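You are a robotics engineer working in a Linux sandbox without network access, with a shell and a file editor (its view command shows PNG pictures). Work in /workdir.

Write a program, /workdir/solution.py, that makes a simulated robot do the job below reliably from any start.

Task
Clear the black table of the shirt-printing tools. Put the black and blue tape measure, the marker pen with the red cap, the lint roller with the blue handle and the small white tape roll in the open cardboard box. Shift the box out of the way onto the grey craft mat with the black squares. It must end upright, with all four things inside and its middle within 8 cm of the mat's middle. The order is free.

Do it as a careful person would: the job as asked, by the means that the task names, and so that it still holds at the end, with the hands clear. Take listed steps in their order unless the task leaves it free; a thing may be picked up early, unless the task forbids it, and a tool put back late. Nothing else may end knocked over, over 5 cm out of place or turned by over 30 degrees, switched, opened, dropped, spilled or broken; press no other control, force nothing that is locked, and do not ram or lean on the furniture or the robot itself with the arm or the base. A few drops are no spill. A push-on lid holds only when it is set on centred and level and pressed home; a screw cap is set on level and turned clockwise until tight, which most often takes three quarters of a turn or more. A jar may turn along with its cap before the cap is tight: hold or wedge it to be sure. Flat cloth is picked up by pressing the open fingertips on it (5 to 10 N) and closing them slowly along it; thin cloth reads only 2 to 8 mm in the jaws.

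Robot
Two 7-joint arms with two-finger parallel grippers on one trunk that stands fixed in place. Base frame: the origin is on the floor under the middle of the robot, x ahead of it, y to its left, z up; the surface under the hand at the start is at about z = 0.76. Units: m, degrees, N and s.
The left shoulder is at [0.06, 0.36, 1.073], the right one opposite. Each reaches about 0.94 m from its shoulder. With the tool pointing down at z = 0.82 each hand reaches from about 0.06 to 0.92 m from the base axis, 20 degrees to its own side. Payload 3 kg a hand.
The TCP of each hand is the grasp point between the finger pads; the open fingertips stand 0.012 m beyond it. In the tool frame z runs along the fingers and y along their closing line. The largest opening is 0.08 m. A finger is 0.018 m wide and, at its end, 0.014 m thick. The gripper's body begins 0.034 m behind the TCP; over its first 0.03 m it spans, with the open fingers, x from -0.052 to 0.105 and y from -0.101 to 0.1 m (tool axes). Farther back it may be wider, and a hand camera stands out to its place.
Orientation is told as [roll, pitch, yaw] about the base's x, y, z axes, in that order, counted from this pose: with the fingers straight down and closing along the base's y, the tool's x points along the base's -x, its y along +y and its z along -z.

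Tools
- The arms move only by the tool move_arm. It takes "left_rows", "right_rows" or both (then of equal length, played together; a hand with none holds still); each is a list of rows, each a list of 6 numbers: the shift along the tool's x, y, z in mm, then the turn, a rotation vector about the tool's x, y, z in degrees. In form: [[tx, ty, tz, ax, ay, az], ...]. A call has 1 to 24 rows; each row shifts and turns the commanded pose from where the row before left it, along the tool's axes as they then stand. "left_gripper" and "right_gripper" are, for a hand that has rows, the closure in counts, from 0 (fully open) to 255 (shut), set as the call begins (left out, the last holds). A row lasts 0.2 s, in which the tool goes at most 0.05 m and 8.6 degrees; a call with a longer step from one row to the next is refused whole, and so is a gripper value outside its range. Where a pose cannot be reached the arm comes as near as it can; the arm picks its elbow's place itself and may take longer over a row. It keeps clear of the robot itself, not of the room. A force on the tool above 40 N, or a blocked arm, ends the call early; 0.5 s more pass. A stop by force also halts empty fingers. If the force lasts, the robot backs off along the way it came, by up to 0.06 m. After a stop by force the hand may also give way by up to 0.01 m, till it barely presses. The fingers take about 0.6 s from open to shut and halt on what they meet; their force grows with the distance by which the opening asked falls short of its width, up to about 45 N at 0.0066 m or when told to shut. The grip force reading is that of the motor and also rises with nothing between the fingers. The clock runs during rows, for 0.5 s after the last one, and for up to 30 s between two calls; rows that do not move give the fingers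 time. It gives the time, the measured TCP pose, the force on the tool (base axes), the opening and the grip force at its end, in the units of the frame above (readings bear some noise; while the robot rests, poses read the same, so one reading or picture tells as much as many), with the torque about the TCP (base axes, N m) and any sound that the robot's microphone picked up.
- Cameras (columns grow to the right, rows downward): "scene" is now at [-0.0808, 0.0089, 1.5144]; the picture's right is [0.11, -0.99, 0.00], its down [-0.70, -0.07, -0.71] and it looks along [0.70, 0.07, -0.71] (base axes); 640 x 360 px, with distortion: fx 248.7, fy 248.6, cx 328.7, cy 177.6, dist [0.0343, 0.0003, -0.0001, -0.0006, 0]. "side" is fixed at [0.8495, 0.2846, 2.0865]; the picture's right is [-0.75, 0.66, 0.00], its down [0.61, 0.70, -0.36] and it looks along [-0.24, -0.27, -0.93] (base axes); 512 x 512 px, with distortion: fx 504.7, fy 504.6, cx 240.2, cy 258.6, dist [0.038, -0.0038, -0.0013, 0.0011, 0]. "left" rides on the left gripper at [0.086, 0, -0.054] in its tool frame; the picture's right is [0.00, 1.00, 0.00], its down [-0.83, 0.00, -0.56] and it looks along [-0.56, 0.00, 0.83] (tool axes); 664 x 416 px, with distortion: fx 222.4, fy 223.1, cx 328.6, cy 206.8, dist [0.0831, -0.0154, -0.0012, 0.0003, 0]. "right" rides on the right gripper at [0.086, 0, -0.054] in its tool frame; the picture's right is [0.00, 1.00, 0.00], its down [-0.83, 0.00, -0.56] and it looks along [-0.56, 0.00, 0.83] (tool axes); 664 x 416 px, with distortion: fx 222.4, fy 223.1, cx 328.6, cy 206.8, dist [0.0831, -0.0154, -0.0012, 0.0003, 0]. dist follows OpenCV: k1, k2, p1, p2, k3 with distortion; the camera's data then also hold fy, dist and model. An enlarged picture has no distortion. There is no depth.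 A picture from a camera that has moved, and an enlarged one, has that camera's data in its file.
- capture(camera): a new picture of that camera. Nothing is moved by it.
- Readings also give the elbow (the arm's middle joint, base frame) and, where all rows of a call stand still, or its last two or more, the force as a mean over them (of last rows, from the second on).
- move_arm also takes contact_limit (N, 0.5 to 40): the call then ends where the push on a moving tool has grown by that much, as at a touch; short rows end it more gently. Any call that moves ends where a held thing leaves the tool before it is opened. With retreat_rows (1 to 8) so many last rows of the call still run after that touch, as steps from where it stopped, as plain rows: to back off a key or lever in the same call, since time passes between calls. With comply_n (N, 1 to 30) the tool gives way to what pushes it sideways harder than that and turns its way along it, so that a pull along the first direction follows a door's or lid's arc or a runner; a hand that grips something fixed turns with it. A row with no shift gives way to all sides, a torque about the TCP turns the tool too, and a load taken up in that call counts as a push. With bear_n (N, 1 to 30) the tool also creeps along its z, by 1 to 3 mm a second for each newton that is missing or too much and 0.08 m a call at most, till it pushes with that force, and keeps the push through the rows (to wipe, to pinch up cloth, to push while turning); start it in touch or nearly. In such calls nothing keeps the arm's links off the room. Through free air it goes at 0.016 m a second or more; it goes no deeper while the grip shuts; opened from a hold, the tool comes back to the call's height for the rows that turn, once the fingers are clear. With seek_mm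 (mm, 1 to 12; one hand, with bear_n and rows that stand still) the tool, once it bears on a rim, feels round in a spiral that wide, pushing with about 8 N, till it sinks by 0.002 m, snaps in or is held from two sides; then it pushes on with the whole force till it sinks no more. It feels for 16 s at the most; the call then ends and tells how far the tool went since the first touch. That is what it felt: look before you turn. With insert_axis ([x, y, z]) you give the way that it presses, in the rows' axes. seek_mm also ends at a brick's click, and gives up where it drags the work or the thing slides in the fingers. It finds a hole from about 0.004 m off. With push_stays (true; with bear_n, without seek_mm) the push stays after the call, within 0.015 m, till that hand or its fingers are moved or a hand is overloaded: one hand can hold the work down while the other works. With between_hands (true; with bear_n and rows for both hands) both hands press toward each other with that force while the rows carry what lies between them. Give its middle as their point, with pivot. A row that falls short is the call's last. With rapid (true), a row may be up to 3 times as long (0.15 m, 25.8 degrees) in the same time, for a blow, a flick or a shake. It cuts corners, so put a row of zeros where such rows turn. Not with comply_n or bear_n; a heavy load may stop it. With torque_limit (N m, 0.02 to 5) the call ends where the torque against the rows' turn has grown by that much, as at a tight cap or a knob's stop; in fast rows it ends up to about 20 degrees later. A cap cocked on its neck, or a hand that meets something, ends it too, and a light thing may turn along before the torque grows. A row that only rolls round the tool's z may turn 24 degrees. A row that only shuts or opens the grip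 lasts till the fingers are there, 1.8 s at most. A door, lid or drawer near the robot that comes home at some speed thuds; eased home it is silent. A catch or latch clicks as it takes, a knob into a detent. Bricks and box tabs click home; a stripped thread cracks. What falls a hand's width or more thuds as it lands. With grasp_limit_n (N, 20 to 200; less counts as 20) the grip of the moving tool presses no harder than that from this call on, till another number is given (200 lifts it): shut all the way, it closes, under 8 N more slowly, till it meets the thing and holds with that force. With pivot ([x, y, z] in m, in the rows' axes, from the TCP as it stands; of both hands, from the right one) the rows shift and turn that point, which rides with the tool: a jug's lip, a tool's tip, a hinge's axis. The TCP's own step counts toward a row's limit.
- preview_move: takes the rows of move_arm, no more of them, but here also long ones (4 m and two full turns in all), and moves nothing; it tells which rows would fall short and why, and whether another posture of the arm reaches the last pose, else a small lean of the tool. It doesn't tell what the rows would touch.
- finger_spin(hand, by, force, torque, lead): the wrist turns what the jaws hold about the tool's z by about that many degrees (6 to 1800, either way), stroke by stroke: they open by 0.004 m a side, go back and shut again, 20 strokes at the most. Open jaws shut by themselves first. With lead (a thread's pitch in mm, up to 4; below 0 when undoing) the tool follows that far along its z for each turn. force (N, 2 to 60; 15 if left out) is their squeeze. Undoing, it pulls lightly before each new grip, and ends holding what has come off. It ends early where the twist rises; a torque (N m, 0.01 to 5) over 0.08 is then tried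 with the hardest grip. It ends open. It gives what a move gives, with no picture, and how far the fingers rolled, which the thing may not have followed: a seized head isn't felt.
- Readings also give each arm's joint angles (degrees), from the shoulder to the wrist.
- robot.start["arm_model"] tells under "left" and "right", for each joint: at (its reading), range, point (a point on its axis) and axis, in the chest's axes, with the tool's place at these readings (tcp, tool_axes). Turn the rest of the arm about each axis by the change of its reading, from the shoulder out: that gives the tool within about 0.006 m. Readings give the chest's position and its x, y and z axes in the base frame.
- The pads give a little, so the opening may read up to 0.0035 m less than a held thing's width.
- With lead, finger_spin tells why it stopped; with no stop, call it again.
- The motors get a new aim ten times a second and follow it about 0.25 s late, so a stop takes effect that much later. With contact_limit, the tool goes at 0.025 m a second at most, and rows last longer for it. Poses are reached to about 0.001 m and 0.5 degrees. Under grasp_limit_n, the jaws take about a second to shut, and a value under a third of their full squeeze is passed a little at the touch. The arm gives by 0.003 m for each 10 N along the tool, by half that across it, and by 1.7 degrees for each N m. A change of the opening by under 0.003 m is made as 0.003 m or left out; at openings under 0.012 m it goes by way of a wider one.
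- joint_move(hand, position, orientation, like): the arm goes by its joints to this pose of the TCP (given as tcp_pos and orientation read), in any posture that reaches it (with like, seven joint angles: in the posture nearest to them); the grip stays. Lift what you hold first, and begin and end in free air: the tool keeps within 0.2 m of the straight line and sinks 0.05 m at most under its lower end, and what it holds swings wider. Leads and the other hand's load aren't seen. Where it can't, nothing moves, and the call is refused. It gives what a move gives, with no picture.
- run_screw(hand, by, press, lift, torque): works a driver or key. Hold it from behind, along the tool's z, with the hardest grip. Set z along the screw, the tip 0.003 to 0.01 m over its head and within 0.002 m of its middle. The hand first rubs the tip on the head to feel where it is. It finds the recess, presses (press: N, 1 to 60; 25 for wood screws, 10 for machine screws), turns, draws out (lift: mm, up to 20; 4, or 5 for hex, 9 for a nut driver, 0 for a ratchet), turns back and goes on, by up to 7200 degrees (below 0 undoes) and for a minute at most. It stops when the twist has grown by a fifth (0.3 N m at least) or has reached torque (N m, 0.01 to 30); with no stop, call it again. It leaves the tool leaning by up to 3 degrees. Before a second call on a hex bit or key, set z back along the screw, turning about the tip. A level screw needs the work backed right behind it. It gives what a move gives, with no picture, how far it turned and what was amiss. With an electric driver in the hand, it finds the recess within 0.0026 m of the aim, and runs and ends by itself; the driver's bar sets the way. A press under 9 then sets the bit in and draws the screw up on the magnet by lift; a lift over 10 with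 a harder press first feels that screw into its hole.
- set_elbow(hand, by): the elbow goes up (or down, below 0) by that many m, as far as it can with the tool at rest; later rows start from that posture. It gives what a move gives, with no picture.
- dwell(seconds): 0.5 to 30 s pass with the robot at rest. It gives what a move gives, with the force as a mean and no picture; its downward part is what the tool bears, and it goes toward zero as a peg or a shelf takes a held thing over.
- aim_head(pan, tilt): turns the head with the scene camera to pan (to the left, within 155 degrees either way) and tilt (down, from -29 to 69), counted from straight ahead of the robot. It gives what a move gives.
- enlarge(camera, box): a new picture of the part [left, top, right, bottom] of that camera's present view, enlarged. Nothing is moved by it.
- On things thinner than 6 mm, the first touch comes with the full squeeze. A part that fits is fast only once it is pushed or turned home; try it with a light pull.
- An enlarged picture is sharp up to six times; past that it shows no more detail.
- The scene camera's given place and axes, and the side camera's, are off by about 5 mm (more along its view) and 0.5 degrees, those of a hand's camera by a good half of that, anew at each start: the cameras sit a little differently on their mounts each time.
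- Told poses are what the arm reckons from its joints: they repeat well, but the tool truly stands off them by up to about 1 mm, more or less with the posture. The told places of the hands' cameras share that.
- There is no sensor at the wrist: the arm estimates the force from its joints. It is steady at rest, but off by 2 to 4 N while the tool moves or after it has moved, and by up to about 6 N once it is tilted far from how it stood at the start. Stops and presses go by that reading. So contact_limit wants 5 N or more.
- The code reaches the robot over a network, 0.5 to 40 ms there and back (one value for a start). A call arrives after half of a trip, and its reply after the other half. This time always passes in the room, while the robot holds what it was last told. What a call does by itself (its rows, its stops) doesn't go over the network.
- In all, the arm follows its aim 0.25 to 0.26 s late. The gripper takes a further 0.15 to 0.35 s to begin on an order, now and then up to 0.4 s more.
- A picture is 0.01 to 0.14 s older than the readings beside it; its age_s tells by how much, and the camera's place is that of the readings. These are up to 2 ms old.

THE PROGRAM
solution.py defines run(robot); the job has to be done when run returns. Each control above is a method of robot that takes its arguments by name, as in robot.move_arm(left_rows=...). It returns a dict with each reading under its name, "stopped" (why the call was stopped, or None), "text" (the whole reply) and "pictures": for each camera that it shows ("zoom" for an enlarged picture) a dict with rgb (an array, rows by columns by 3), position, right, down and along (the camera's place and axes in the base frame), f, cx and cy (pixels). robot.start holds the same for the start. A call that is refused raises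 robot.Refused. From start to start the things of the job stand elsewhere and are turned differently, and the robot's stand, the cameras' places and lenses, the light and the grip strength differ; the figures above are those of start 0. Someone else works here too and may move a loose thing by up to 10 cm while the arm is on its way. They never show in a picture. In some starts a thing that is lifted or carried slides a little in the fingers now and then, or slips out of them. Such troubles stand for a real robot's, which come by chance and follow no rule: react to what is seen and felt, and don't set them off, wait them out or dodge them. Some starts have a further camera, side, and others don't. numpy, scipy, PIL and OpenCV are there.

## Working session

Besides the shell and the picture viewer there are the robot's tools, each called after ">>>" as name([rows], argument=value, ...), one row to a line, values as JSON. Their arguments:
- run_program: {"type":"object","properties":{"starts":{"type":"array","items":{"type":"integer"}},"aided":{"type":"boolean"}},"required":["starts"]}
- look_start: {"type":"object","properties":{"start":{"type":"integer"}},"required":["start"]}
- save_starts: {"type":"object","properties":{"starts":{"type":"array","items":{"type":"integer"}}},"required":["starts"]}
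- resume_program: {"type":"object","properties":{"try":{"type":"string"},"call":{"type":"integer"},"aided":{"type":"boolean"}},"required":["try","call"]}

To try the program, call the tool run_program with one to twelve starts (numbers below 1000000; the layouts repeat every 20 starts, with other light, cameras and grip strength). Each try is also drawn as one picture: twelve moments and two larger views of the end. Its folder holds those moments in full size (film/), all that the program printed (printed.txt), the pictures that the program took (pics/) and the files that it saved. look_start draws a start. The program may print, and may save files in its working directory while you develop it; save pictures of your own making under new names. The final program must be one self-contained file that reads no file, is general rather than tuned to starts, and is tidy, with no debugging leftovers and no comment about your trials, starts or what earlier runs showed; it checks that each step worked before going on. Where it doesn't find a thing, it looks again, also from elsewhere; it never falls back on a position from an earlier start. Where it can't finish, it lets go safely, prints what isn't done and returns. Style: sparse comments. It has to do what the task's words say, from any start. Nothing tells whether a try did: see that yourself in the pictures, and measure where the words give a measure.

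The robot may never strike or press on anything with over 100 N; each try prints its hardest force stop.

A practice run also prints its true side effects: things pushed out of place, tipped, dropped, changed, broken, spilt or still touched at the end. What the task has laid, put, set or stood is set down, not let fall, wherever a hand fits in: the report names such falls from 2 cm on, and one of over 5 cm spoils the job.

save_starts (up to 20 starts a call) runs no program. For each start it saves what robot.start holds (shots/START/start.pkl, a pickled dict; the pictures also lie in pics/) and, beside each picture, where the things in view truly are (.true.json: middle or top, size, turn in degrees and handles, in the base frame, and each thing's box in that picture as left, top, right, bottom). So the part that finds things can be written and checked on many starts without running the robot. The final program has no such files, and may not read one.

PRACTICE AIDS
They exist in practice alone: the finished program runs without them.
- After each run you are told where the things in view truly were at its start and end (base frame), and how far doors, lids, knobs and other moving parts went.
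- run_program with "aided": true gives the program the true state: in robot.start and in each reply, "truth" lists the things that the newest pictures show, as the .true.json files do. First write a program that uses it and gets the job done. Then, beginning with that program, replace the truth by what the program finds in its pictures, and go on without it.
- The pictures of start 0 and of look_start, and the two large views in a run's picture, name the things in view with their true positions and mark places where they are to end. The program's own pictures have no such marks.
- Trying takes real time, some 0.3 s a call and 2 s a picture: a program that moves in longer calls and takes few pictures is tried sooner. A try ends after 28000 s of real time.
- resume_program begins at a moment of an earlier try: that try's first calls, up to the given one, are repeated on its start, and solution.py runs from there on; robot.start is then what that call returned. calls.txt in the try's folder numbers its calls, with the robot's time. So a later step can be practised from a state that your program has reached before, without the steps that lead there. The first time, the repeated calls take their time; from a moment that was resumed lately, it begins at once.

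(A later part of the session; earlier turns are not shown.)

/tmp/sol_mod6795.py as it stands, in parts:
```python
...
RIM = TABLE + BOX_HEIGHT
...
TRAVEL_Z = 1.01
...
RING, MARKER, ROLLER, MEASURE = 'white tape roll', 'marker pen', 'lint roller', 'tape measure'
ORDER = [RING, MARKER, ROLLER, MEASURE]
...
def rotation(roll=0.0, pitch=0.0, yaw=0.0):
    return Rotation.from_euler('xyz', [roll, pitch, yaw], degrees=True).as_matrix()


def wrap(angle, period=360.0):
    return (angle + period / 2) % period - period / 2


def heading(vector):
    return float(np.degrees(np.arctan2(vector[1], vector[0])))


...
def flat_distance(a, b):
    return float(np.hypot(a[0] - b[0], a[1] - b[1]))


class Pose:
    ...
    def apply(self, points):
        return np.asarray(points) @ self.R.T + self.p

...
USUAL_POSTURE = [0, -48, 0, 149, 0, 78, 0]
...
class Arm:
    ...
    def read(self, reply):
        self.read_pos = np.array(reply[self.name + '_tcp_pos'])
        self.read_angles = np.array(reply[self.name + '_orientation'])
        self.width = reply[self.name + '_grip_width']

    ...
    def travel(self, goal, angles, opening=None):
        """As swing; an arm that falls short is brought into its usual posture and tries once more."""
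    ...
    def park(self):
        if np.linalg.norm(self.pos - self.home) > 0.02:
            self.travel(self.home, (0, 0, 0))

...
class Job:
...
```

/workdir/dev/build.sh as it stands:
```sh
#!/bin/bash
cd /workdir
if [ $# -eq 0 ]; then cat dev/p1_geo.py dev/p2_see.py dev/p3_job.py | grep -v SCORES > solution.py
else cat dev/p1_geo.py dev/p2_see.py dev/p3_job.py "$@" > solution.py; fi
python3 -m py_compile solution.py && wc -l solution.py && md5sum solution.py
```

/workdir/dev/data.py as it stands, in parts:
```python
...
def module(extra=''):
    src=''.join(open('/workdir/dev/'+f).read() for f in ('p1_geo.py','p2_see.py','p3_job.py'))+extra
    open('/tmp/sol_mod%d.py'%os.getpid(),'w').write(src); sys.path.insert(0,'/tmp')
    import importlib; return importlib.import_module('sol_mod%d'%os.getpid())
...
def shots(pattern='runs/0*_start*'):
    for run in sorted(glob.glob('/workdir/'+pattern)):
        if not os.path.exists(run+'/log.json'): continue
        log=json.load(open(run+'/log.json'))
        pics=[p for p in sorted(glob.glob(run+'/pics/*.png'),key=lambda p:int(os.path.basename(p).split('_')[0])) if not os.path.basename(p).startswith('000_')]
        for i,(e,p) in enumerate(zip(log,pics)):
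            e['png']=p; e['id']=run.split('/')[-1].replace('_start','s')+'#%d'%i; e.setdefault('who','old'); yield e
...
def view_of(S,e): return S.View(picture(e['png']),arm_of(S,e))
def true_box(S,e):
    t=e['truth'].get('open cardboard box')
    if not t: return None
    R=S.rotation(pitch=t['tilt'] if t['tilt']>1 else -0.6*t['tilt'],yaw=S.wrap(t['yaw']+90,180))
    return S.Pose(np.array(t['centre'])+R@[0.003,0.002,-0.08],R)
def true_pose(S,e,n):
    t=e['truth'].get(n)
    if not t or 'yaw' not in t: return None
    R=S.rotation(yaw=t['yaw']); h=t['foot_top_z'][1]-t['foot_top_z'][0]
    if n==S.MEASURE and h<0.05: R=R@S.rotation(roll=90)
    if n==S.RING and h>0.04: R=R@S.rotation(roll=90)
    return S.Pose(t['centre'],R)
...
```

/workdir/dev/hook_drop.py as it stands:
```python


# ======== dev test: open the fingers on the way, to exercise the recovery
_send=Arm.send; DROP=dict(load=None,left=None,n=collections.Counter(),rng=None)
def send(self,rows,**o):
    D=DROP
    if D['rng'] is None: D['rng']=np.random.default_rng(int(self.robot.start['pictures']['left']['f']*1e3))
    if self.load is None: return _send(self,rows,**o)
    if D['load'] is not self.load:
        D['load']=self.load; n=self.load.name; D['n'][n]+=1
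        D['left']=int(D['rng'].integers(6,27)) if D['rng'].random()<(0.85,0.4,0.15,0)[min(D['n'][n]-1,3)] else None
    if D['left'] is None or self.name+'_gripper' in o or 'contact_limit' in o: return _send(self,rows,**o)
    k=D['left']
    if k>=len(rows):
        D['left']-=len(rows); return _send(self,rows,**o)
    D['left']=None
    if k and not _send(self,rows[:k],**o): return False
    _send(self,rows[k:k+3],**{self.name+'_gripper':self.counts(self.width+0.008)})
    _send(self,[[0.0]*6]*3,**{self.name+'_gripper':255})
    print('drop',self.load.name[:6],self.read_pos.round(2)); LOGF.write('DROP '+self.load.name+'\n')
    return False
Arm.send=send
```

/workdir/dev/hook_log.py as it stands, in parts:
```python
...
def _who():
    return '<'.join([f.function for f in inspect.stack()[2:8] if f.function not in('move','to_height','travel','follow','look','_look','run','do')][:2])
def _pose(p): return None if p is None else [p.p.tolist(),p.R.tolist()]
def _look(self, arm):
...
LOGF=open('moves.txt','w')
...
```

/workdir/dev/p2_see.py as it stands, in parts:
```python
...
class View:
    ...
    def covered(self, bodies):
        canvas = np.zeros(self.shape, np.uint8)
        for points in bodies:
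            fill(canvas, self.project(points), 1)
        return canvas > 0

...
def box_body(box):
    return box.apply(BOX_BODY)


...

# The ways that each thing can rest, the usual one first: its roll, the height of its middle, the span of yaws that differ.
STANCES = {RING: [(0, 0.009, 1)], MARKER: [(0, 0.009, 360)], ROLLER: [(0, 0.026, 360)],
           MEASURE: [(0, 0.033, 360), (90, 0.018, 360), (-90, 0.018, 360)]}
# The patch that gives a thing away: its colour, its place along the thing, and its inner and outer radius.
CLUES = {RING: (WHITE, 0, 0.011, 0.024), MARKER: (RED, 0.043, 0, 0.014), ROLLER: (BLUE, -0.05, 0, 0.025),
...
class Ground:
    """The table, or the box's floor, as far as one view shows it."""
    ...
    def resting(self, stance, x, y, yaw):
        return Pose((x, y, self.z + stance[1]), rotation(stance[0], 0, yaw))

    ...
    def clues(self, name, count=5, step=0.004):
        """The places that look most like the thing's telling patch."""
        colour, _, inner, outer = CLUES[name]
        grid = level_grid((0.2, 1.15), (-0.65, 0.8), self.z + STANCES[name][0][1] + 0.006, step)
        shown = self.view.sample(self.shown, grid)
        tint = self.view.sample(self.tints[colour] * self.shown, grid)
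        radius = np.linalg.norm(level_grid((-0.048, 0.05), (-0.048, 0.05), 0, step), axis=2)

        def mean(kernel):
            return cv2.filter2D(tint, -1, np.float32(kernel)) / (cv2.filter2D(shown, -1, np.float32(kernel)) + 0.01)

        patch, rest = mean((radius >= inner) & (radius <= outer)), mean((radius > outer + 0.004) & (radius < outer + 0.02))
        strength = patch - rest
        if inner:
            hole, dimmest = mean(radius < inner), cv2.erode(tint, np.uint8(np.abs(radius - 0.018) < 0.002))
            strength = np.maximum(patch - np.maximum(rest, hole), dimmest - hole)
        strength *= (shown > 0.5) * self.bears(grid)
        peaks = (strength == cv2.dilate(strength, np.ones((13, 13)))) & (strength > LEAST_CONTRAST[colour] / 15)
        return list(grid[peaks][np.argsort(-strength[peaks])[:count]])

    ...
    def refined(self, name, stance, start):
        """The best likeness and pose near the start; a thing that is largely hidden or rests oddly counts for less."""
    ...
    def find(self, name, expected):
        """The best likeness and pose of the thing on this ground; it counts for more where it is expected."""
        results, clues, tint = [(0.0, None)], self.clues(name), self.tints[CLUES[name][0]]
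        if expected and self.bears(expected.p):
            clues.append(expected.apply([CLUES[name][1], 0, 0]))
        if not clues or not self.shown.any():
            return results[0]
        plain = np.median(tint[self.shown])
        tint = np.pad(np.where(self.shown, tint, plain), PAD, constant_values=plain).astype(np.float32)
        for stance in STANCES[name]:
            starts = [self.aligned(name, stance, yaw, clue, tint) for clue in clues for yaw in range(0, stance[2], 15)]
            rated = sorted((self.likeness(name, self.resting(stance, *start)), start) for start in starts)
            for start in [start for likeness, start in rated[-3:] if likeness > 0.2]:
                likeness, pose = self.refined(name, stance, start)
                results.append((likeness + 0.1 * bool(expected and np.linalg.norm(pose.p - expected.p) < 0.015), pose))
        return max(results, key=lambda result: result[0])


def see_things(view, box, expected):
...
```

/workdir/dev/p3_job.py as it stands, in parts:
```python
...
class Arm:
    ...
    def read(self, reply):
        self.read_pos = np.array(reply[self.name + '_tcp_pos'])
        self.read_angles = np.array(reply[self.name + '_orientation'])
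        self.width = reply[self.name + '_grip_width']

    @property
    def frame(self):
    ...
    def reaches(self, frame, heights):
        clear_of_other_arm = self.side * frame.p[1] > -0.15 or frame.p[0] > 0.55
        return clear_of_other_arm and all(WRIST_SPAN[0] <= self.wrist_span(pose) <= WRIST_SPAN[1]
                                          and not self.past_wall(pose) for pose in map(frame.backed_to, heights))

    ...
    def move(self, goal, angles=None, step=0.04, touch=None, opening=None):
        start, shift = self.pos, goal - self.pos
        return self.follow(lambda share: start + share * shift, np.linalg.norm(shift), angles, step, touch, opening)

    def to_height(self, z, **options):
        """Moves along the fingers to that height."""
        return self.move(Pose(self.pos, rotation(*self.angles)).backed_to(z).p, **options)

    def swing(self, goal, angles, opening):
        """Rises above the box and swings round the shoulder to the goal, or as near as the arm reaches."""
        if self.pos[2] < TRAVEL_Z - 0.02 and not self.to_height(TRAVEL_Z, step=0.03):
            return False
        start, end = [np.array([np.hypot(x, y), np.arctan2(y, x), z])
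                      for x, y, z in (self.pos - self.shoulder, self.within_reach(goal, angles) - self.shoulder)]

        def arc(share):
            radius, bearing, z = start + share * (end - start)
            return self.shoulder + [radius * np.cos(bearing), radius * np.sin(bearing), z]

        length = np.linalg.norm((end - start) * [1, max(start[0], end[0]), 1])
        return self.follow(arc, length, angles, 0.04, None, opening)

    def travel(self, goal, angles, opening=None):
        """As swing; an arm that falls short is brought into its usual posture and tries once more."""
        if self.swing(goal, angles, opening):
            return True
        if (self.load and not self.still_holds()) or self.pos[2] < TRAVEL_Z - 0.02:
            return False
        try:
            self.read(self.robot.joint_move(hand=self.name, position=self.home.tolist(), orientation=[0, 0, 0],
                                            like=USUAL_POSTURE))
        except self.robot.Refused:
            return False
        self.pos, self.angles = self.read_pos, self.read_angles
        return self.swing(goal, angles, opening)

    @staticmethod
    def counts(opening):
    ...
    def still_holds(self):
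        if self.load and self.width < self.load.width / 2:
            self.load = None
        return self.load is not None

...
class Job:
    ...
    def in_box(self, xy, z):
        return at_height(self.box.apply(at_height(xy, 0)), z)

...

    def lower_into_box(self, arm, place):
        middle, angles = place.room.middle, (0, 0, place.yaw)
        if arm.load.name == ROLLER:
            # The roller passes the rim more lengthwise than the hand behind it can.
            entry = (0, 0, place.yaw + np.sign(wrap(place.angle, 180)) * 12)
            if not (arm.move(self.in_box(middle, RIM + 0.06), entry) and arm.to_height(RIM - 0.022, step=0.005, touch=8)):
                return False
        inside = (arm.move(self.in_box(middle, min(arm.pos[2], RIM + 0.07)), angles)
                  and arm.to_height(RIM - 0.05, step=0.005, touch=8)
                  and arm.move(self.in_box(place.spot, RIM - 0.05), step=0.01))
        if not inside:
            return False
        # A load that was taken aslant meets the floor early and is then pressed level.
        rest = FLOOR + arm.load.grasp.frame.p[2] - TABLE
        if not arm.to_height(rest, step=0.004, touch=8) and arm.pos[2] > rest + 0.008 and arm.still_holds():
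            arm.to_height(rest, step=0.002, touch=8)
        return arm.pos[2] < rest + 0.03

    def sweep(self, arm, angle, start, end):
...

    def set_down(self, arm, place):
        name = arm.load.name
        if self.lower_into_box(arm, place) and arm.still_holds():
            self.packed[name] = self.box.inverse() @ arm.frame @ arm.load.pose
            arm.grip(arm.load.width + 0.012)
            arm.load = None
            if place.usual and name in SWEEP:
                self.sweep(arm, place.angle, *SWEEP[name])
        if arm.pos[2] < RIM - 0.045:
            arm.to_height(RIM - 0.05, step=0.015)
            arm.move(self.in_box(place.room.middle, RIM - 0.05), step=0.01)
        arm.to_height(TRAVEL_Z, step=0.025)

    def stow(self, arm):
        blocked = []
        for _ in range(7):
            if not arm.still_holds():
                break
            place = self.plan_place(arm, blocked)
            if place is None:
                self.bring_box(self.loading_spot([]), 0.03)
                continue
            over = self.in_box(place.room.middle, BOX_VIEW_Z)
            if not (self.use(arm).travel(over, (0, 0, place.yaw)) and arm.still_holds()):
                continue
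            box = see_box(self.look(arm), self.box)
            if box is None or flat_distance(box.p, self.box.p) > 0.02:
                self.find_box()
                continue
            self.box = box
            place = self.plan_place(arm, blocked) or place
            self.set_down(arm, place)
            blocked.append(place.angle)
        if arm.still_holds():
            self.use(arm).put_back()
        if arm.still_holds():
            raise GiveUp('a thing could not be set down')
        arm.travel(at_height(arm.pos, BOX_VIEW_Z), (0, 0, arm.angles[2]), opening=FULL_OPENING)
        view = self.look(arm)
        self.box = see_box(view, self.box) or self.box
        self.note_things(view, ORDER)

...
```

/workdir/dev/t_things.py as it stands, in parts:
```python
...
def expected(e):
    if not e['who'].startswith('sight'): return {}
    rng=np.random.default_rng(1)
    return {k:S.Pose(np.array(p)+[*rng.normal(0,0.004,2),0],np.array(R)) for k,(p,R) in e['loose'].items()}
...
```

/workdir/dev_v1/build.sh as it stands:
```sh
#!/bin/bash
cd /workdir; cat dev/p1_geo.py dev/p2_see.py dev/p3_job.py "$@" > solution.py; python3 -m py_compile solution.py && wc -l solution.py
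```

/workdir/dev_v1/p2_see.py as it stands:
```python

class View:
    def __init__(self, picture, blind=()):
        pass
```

View /workdir/pics/m.png

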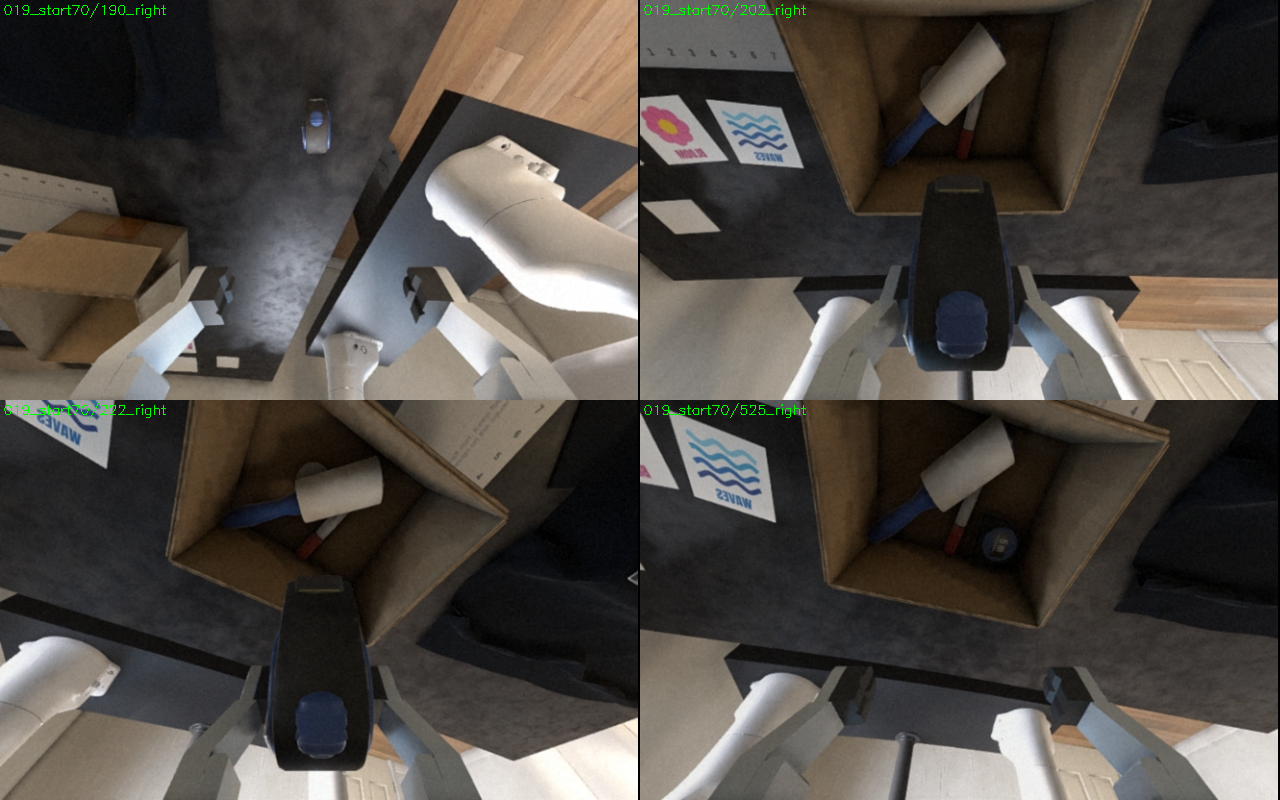

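```bash
cd /workdir && cat > dev/t_flipq.py <<'EOF'
import glob,re,json,sys,numpy as np
big=[]
for run in sorted(sum([glob.glob('/workdir/runs/'+p) for p in sys.argv[1:]],[])):
    try: lines=open(run+'/moves.txt').read().split('\n')
    except: continue
    H={'left':[],'right':[]}; shown=0
    for l in lines:
        m=re.match(r'([\d.]+) (\S+) (\w+) \d+ (\{.*?\}) \[(.*?)\] .*q=\[(.*?)\]',l)
        if not m: continue
        q=np.array(m.group(6).split(','),int); h=H[m.group(3)]; h.append((m.group(2).replace('send<','')[:5],np.array(m.group(5).split(),float).round(2).tolist(),q[:3].tolist()))
        if len(h)>3 and abs(q[2])>95 and abs(h[-2][2][2])<=95 and shown<2:
            shown+=1; print(run[-11:],m.group(3)[0],*[f'{a}{p}{x}'.replace(' ','') for a,p,x in h[-3:]])
    big.append([max(abs(x[2][2]) for x in H[k]) for k in H if H[k]][0])
print(sorted(big))
EOF
python3 dev/t_flipq.py '014_*' '017_*' '018_*' '019_*'
```

```text
014_start25 l set_d[0.71,0.04,1.01][-6,46,50] swing[0.71,0.04,1.07][-5,44,50] swing[0.39,0.09,1.01][-72,38,114]
014_start25 l pick<[0.32,0.09,0.78][-16,26,50] grip<[0.32,0.09,0.78][-17,26,50] pick<[0.32,0.09,1.01][-79,42,126]
014_start31 r pick<[0.35,-0.31,0.87][-63,-32,71] pick<[0.35,-0.31,0.87][-63,-32,71] pick<[0.33,-0.28,0.8][-85,-20,101]
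014_start31 r pick<[0.34,-0.31,0.85][-50,-23,76] pick<[0.34,-0.31,0.85][-51,-23,77] pick<[0.32,-0.34,0.78][-94,-21,118]
017_start46 l set_d[0.71,0.02,1.01][-1,44,42] swing[0.71,0.02,1.07][1,42,43] swing[0.4,0.04,1.01][-67,25,113]
017_start46 l swing[0.62,-0.06,1.01][-3,42,54] swing[0.65,-0.06,1.1][-9,42,67] swing[0.38,0.41,1.14][-137,58,142]
017_start51 r pick<[0.35,-0.31,0.87][-58,-26,66] pick<[0.35,-0.31,0.87][-58,-26,65] pick<[0.33,-0.28,0.8][-95,-10,110]
018_start63 l swing[0.38,0.41,1.14][-48,-51,29] swing[0.36,0.42,1.14][-51,-54,29] swing[0.62,0.14,1.15][-94,-24,103]
019_start64 l swing[0.55,0.02,1.1][-43,30,91] swing[0.56,0.02,1.1][-43,33,91] swing[0.56,0.24,1.1][-84,47,112]
019_start64 l swing[0.7,0.05,1.1][-24,52,80] swing[0.71,0.02,1.1][-20,54,80] swing[0.61,0.1,1.1][-50,49,97]
019_start65 l pick[0.32,0.09,0.86][-28,-8,79] pick[0.32,0.09,0.86][-30,-7,80] pick[0.32,0.09,0.78][-84,-20,142]
019_start70 r set_d[0.65,0.02,1.01][-12,53,69] swing[0.65,0.02,1.07][-11,51,72] swing[0.39,-0.41,1.13][-136,55,141]
[21, 23, 24, 24, 25, 25, 28, 28, 28, 29, 29, 29, 29, 29, 30, 30, 31, 31, 31, 32, 32, 32, 33, 33, 35, 36, 36, 37, 37, 39, 39, 40, 40, 44, 44, 47, 48, 59, 78, 126, 142, 142, 143, 145]
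```

```bash
cd /workdir && cat > dev/hook_elbow.py <<'EOF'


# ======== dev experiment: elbow
def show(tag,r): print(tag,r['clock'],[round(x) for x in r['left_joint angles']],'el',r['left_elbow'],'tcp',np.round(r['left_tcp_pos'],3).tolist(),r['stopped'] or '')
def do(self):
    a=self.left; R=self.robot; self.right.park()
    def state(tag): r=R.dwell(seconds=0.5); show(tag,r); return r
    def seq(guard):
        for p,yaw in (((0.71,0.04,1.07),-130),((0.32,0.09,1.01),-90),((0.36,0.42,1.14),0),((0.65,-0.06,1.1),-170),((0.36,0.42,1.14),0),((0.386,0,1.085),0),((0.53,0.40,1.1),-175),((0.36,0.42,1.14),0)):
            r=state('   at')
            if guard and abs(r['left_joint angles'][2])>30:
                r=R.set_elbow(hand='left',by=0.3); a.read(r); show('   raised',r)
            a.travel(np.array(p),(0,0,yaw))
    a.park(); seq(True); print('unguarded'); seq(False); r=state('end')
    if abs(r['left_joint angles'][2])>90:
        show('raised',R.set_elbow(hand='left',by=0.3))
        try: show('jm',R.joint_move(hand='left',position=a.home.tolist(),orientation=[0,0,0],like=USUAL_POSTURE))
        except R.Refused as e: print(e)
    self.packed={n:None for n in ORDER}
Job.do=do
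Job.let_go=lambda self:None
EOF
bash dev/build.sh dev/hook_log.py dev/hook_elbow.py
```

```text
1233 solution.py
3ea5f61336680414f1f73220f2d7b0d0  solution.py
```

>>> run_program(starts=[65], aided=true)

```text
start 65: the program ran to its end; ended at 92 s after 36 calls; force stops 0; side effects: none; picture: runs/020_start65/film.png
truly, at the start (base frame, m): tape measure middle [0.491, -0.034, 0.793], turned -145.0 degrees; open cardboard box middle [0.537, 0.158, 0.84], turned -90.0 degrees; marker pen middle [0.349, 0.398, 0.769], turned 1.0 degrees; lint roller middle [0.318, 0.1, 0.786], turned -90.0 degrees; white tape roll middle [0.322, 0.464, 0.769], turned -112.0 degrees; craft mat middle [0.94, 0.19, 0.761], turned -90.0 degrees; blank fabric patch middle [0.45, 0.62, 0.761], its own corners [[0.407, 0.662, 0.761], [0.413, 0.572, 0.761], [0.493, 0.578, 0.761], [0.487, 0.668, 0.761]], 100% lying open
truly, at the end (base frame, m): tape measure middle [0.491, -0.034, 0.793], turned -145.0 degrees; open cardboard box middle [0.537, 0.158, 0.84], turned -90.0 degrees; marker pen middle [0.349, 0.398, 0.769], turned 1.0 degrees; lint roller middle [0.318, 0.1, 0.786], turned -90.0 degrees; white tape roll middle [0.322, 0.464, 0.769], turned -112.0 degrees; craft mat middle [0.94, 0.19, 0.761], turned -90.0 degrees; blank fabric patch middle [0.45, 0.62, 0.761], its own corners [[0.407, 0.662, 0.761], [0.413, 0.572, 0.761], [0.493, 0.578, 0.761], [0.487, 0.668, 0.761]], 100% lying open
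truly, parts that move: sticky roll turns from 0 (shut) to 360 (open) degrees: 0 at the start, 0 to 0 on the way, 0 at the end
   at 5.9 [-16, -47, 3, 149, 2, 78, -14] el [-0.107, 0.308, 1.349] tcp [0.36, 0.42, 1.14] 
   at 11.2 [15, 34, 16, 70, -9, 76, -99] el [0.2901, 0.2749, 1.2891] tcp [0.711, 0.041, 1.07] 
   at 14.9 [23, -28, 23, 154, 13, 52, -54] el [-0.0272, 0.3621, 1.3879] tcp [0.321, 0.09, 1.01] 
   at 18.9 [-18, -47, 5, 150, 4, 78, -15] el [-0.1049, 0.299, 1.3481] tcp [0.359, 0.42, 1.138] 
   at 25.0 [22, 35, 21, 65, -12, 81, -129] el [0.2782, 0.2422, 1.2858] tcp [0.651, -0.059, 1.1] 
   at 31.2 [-17, -47, 4, 150, 3, 78, -14] el [-0.107, 0.304, 1.3479] tcp [0.36, 0.42, 1.139] 
   at 35.5 [-4, -17, 48, 129, 14, 63, 37] el [0.0251, 0.2962, 1.3911] tcp [0.387, -0.0, 1.085] 
   raised 36.6 [8, -14, 37, 129, 10, 63, 40] el [0.0399, 0.312, 1.3948] tcp [0.387, 0.0, 1.084] 
   at 43.1 [7, -15, -11, 130, -3, 64, -177] el [0.061, 0.376, 1.3989] tcp [0.53, 0.4, 1.099] 
unguarded
   at 49.5 [-28, -48, 12, 149, 10, 78, -21] el [-0.093, 0.259, 1.343] tcp [0.36, 0.42, 1.139] 
   at 54.6 [7, 37, 29, 70, -18, 77, -95] el [0.3001, 0.2919, 1.283] tcp [0.711, 0.041, 1.069] 
   at 58.4 [11, -31, 36, 154, 22, 54, -61] el [-0.0529, 0.333, 1.3781] tcp [0.32, 0.09, 1.009] 
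   at 62.3 [-29, -49, 14, 149, 11, 79, -22] el [-0.0911, 0.253, 1.342] tcp [0.359, 0.42, 1.138] 
   at 68.5 [14, 38, 33, 65, -20, 82, -125] el [0.2889, 0.2559, 1.2808] tcp [0.651, -0.059, 1.1] 
   at 74.6 [-30, -49, 14, 149, 11, 79, -22] el [-0.0908, 0.2519, 1.342] tcp [0.359, 0.42, 1.139] 
   at 79.0 [-22, -27, 63, 128, 26, 67, 28] el [-0.012, 0.2511, 1.372] tcp [0.386, -0.0, 1.084] 
   at 85.3 [-17, -15, 11, 130, 3, 64, -182] el [0.063, 0.344, 1.399] tcp [0.529, 0.401, 1.098] 
end 91.7 [-48, -54, 27, 148, 22, 83, -34] el [-0.055, 0.1781, 1.3191] tcp [0.359, 0.42, 1.139]
```

```bash
cd /workdir && cat > dev/hook_elbow.py <<'EOF'


# ======== dev experiment: elbow
def show(tag,r): print(tag,r['clock'],[round(x) for x in r['left_joint angles']],'el',np.round(r['left_elbow'],2).tolist(),'tcp',np.round(r['left_tcp_pos'],3).tolist(),r['left_orientation'],r['stopped'] or '')
def fk(M,q):
    p=np.array(M['tcp'])
    for j in range(6,-1,-1):
        p=Rotation.from_rotvec(np.array(M['axis'][j])*np.radians(q[j]-M['at'][j])).apply(p-M['point'][j])+M['point'][j]
    return p
def do(self):
    a=self.left; R=self.robot; self.right.park(); M=R.start['arm_model']['left']; a.park()
    for p,yaw,q in (((0.71,0.04,1.07),-130,[-5,44,50,70,-30,80,-90]),((0.386,0,1.085),0,[-22,-27,63,128,26,67,28]),((0.36,0.42,1.14),0,[-48,-54,27,148,22,83,-34]),
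                    ((0.32,0.09,1.06),-90,[-78,44,125,150,-40,60,-60]),((0.56,0.24,1.1),-180,[-84,47,112,120,-50,70,-130]),((0.36,0.42,1.14),0,[-138,63,143,148,-30,90,30])):
        a.travel(np.array(p),(0,0,yaw))
        try:
            r=R.joint_move(hand='left',position=list(p),orientation=[0,0,yaw],like=q); a.read(r); show('twisted',r)
            q=r['left_joint angles']; like=[-heading(a.read_pos-a.shoulder),q[1],0,q[3],0,q[5],q[6]]
            r=R.joint_move(hand='left',position=a.pos.tolist(),orientation=a.angles.tolist(),like=like); a.read(r); show('   reset',r)
            d=np.array([fk(M,x)-fk(M,q) for x in np.linspace(q,r['left_joint angles'],11)]); print('      dev',d.min(0).round(2),d.max(0).round(2), r['text'].split('\n')[0][:150])
        except R.Refused as e: print('refused',e)
    self.packed={n:None for n in ORDER}
Job.do=do
Job.let_go=lambda self:None
EOF
bash dev/build.sh dev/hook_log.py dev/hook_elbow.py
```

```text
1235 solution.py
882175b63e9da4b09ae812d8be8b73a1  solution.py
```

>>> run_program(starts=[65], aided=true)

```text
start 65: the program ran to its end; ended at 68 s after 20 calls; force stops 0; side effects: none; picture: runs/021_start65/film.png
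truly, at the start (base frame, m): tape measure middle [0.491, -0.034, 0.793], turned -145.0 degrees; open cardboard box middle [0.537, 0.158, 0.84], turned -90.0 degrees; marker pen middle [0.349, 0.398, 0.769], turned 1.0 degrees; lint roller middle [0.318, 0.1, 0.786], turned -90.0 degrees; white tape roll middle [0.322, 0.464, 0.769], turned -112.0 degrees; craft mat middle [0.94, 0.19, 0.761], turned -90.0 degrees; blank fabric patch middle [0.45, 0.62, 0.761], its own corners [[0.407, 0.662, 0.761], [0.413, 0.572, 0.761], [0.493, 0.578, 0.761], [0.487, 0.668, 0.761]], 100% lying open
truly, at the end (base frame, m): tape measure middle [0.491, -0.034, 0.793], turned -145.0 degrees; open cardboard box middle [0.537, 0.158, 0.84], turned -90.0 degrees; marker pen middle [0.349, 0.398, 0.769], turned 1.0 degrees; lint roller middle [0.318, 0.1, 0.786], turned -90.0 degrees; white tape roll middle [0.322, 0.464, 0.769], turned -112.0 degrees; craft mat middle [0.94, 0.19, 0.761], turned -90.0 degrees; blank fabric patch middle [0.45, 0.62, 0.761], its own corners [[0.407, 0.662, 0.761], [0.413, 0.572, 0.761], [0.493, 0.578, 0.761], [0.487, 0.668, 0.761]], 100% lying open
truly, parts that move: sticky roll turns from 0 (shut) to 360 (open) degrees: 0 at the start, 0 to 0 on the way, 0 at the end
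twisted 10.4 [-5, 43, 49, 69, -32, 81, -89] el [0.32, 0.32, 1.27] tcp [0.71, 0.041, 1.07] [-0.1, -0.1, -129.8] 
   reset 12.5 [23, 34, 4, 70, -2, 76, -103] el [0.28, 0.26, 1.29] tcp [0.71, 0.04, 1.07] [0.1, 0.0, -130.2] 
      dev [-0.01 -0.01 -0.03] [0. 0. 0.] clock: 12.5
twisted 19.1 [-20, -25, 62, 128, 24, 66, 29] el [-0.01, 0.26, 1.37] tcp [0.386, -0.0, 1.085] [-0.1, -0.1, 0.1] 
   reset 21.3 [32, -12, 15, 129, 3, 62, 45] el [0.06, 0.33, 1.4] tcp [0.386, 0.0, 1.085] [0.0, 0.1, -0.2] 
      dev [-0. -0.  0.] [0.   0.   0.03] clock: 21.3
twisted 27.0 [-49, -54, 28, 148, 22, 83, -34] el [-0.05, 0.17, 1.32] tcp [0.36, 0.42, 1.14] [0.0, -0.1, 0.1] 
   reset 28.4 [-27, -48, 12, 149, 9, 78, -20] el [-0.09, 0.26, 1.34] tcp [0.36, 0.42, 1.14] [0.0, 0.0, 0.1] 
      dev [-0. -0.  0.] [0. 0. 0.] clock: 28.4
twisted 35.2 [-85, 42, 136, 148, -30, 68, -18] el [0.13, 0.52, 1.35] tcp [0.32, 0.09, 1.06] [0.0, 0.0, -90.1] 
   reset 39.8 [46, -30, 0, 150, 0, 60, -44] el [-0.0, 0.42, 1.39] tcp [0.319, 0.09, 1.06] [0.1, 0.0, -89.9] 
      dev [-0.06 -0.01 -0.19] [0.01 0.06 0.  ] clock: 39.8
twisted 48.0 [-76, 46, 106, 119, -44, 80, -134] el [0.19, 0.54, 1.31] tcp [0.56, 0.24, 1.1] [-0.1, 0.1, -179.8] 
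   reset 51.7 [13, -7, 0, 122, 0, 65, -166] el [0.1, 0.35, 1.4] tcp [0.56, 0.24, 1.1] [-0.1, -0.2, 180.0] 
      dev [-0.04 -0.04 -0.16] [0. 0. 0.] clock: 51.7
twisted 62.9 [-134, 65, 141, 147, -35, 92, 26] el [-0.08, 0.58, 1.27] tcp [0.36, 0.42, 1.14] [0.2, -0.1, -0.2] 
   reset 68.2 [-9, -47, -2, 149, -2, 78, -10] el [-0.11, 0.33, 1.35] tcp [0.36, 0.42, 1.14] [0.2, 0.2, 0.0] 
      dev [-0.06 -0.06 -0.24] [0.01 0.03 0.  ] clock: 68.2
```

```bash
cd /workdir && python3 - <<'EOF'
def sub(p,old,new):
    s=open(p).read(); assert s.count(old)==1,(p,old,s.count(old)); open(p,'w').write(s.replace(old,new))
J='dev/p3_job.py'; V='dev/p2_see.py'
sub(J,"""        self.width = reply[self.name + '_grip_width']
""","""        self.width = reply[self.name + '_grip_width']
        self.joints = reply[self.name + '_joint angles']
""")
sub(J,'''    def swing(self, goal, angles, opening):
        """Rises above the box and swings round the shoulder to the goal, or as near as the arm reaches."""
        if self.pos[2] < TRAVEL_Z - 0.02 and not self.to_height(TRAVEL_Z, step=0.03):
            return False
''','''    def take_posture(self, point, angles, like):
        try:
            self.read(self.robot.joint_move(hand=self.name, position=point.tolist(),
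                                            orientation=wrap(angles).tolist(), like=like))
        except self.robot.Refused:
            return False
        self.pos, self.angles = self.read_pos, angles + wrap(self.read_angles - angles)
        return True

    def untwist(self):
        """A twisted upper arm would go on to swing the elbow out towards the wall."""
        _, shoulder, twist, elbow, _, wrist, roll = self.joints
        if abs(twist) > 32:
            bearing = -self.side * heading(self.pos - self.shoulder)
            self.take_posture(self.pos, self.angles, [bearing, shoulder, 0, elbow, 0, wrist, roll])

    def swing(self, goal, angles, opening):
        """Rises above the box and swings round the shoulder to the goal, or as near as the arm reaches."""
        if self.pos[2] < TRAVEL_Z - 0.02 and not self.to_height(TRAVEL_Z, step=0.03):
            return False
        self.untwist()
''')
sub(J,"""        try:
            self.read(self.robot.joint_move(hand=self.name, position=self.home.tolist(), orientation=[0, 0, 0],
                                            like=USUAL_POSTURE))
        except self.robot.Refused:
            return False
        self.pos, self.angles = self.read_pos, self.read_angles
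        return self.swing(goal, angles, opening)
""","""        return self.take_posture(self.home, np.zeros(3), USUAL_POSTURE) and self.swing(goal, angles, opening)
""")
sub(J,"""    def lower_into_box(self, arm, place):
""","""    def lower_into_box(self, arm, place, tries):
        \"\"\"Brings the load down on the floor of the box, or after some tries on what lies there already.\"\"\"
""")
sub(J,"""        inside = (arm.move(self.in_box(middle, min(arm.pos[2], RIM + 0.07)), angles)
                  and arm.to_height(RIM - 0.05, step=0.005, touch=8)
                  and arm.move(self.in_box(place.spot, RIM - 0.05), step=0.01))
        if not inside:
            return False
""","""        if not arm.move(self.in_box(middle, min(arm.pos[2], RIM + 0.07)), angles):
            return False
        if not arm.to_height(RIM - 0.05, step=0.005, touch=8):
            if arm.pos[2] > RIM - 0.01 or not arm.still_holds():
                return False
            arm.to_height(arm.pos[2] + 0.007)
        if not arm.move(self.in_box(place.spot, arm.pos[2]), step=0.01):
            return False
""")
sub(J,"        return arm.pos[2] < rest + 0.03\n","        return arm.pos[2] < min(rest + 0.03 + 0.008 * tries, RIM - 0.042)\n")
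sub(J,"""    def set_down(self, arm, place):
        name = arm.load.name
        if self.lower_into_box(arm, place) and""","""    def set_down(self, arm, place, tries):
        name = arm.load.name
        if self.lower_into_box(arm, place, tries) and""")
sub(J,"            self.set_down(arm, place)\n","            self.set_down(arm, place, len(blocked))\n")
sub(V,"""# The ways that each thing can rest, the usual one first: its roll, the height of its middle, the span of yaws that differ.
STANCES = {RING: [(0, 0.009, 1)], MARKER: [(0, 0.009, 360)], ROLLER: [(0, 0.026, 360)],
           MEASURE: [(0, 0.033, 360), (90, 0.018, 360), (-90, 0.018, 360)]}
""","""# The ways that each thing can rest, the usual one first; yaws is the span of turns that look different.
Stance = collections.namedtuple('Stance', 'height roll pitch yaws', defaults=(0, 0, 360))
STANCES = {RING: [Stance(0.009, yaws=1)], MARKER: [Stance(0.009)], ROLLER: [Stance(0.026)],
           MEASURE: [Stance(0.033), Stance(0.018, roll=90), Stance(0.018, roll=-90),
                     Stance(0.034, pitch=100), Stance(0.034, pitch=-100)]}
""")
sub(V,"Pose((x, y, self.z + stance[1]), rotation(stance[0], 0, yaw))","Pose((x, y, self.z + stance.height), rotation(stance.roll, stance.pitch, yaw))")
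sub(V,"STANCES[name][0][1] + 0.006","STANCES[name][0].height + 0.006")
sub(V,"range(0, stance[2], 15)","range(0, stance.yaws, 15)")
sub('dev/hook_log.py',"def _pose(p)","""_tp=Arm.take_posture
def take_posture(self,*a):
    q=self.joints; r=_tp(self,*a); LOGF.write(f"   posture {self.name} {r} {[round(x) for x in q]} -> {[round(x) for x in self.joints]} load {self.load and self.load.name}\\n"); return r
Arm.take_posture=take_posture
def _pose(p)""")
sub('dev/hook_log.py',"'_look','run'","'_look','send','run'")
sub('dev/hook_drop.py',"integers(6,27)","integers(7,22)")
EOF
cat > dev/t_spin.py <<'EOF'
import sys; sys.path.insert(0,'/workdir/dev')
from data import *
S=module()
for e in shots('runs/019_start64'):
    k=int(e['id'].split('#')[1])
    if k not in (32,34,35,39,41,42,43,44,52): continue
    v=view_of(S,e); box=true_box(S,e); T=true_pose(S,e,S.MEASURE)
    table = v.clear & ~v.covered([S.box_body(box)]) & (v.rgb.max(2) < 110)
    g=S.Ground(v,box,False,np.median(v.rgb[table],0)+1); out=[]
    for st in S.STANCES[S.MEASURE]:
        keep=S.STANCES[S.MEASURE]; sc,P=max((g.refined(S.MEASURE,st,(*T.p[:2],y)) for y in (28,208,118,298)),key=lambda r:r[0])
        out.append('%.2f/%d/%d'%(sc,1000*S.flat_distance(P.p,T.p),S.heading(P.R[:,1])))
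    print(k,out)
EOF
python3 dev/t_spin.py
```

```text
32 ['0.64/1/120', '0.27/0/18', '0.23/2/-56', '0.85/1/-57', '0.63/2/-57']
34 ['0.54/2/-57', '0.27/18/63', '0.22/14/-36', '0.61/1/-56', '0.53/1/-57']
35 ['0.41/5/110', '0.20/10/-147', '0.24/24/135', '0.58/1/-61', '0.47/3/-61']
39 ['0.73/2/-54', '0.70/12/108', '0.71/15/18', '0.85/1/-55', '0.73/3/-61']
41 ['0.66/0/124', '0.35/1/18', '0.31/17/45', '0.86/1/-58', '0.69/1/-58']
42 ['0.72/4/-53', '0.42/20/-26', '0.51/19/-30', '0.75/2/-56', '0.63/5/-58']
43 ['0.53/1/-50', '0.72/20/92', '0.76/19/33', '0.64/3/-59', '0.50/5/-64']
44 ['0.72/3/121', '0.54/16/123', '0.55/15/33', '0.84/1/-59', '0.73/1/-58']
52 ['0.72/2/-53', '0.71/12/108', '0.70/12/45', '0.85/1/-57', '0.73/2/-57']
```

```bash
cd /workdir && python3 - <<'EOF'
def sub(p,old,new):
    s=open(p).read(); assert s.count(old)==1,(p,old,s.count(old)); open(p,'w').write(s.replace(old,new))
V='dev/p2_see.py'
sub(V,"""pose.p - expected.p) < 0.015), pose))
""","""pose.p - expected.p) < 0.015), pose))
            if max(likeness for likeness, _ in results) > 0.9:
                break
""")
EOF
bash dev/build.sh dev/hook_log.py dev/hook_drop.py
```

```text
1258 solution.py
5f9a7c51d98903ffa78f88207af6f828  solution.py
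```

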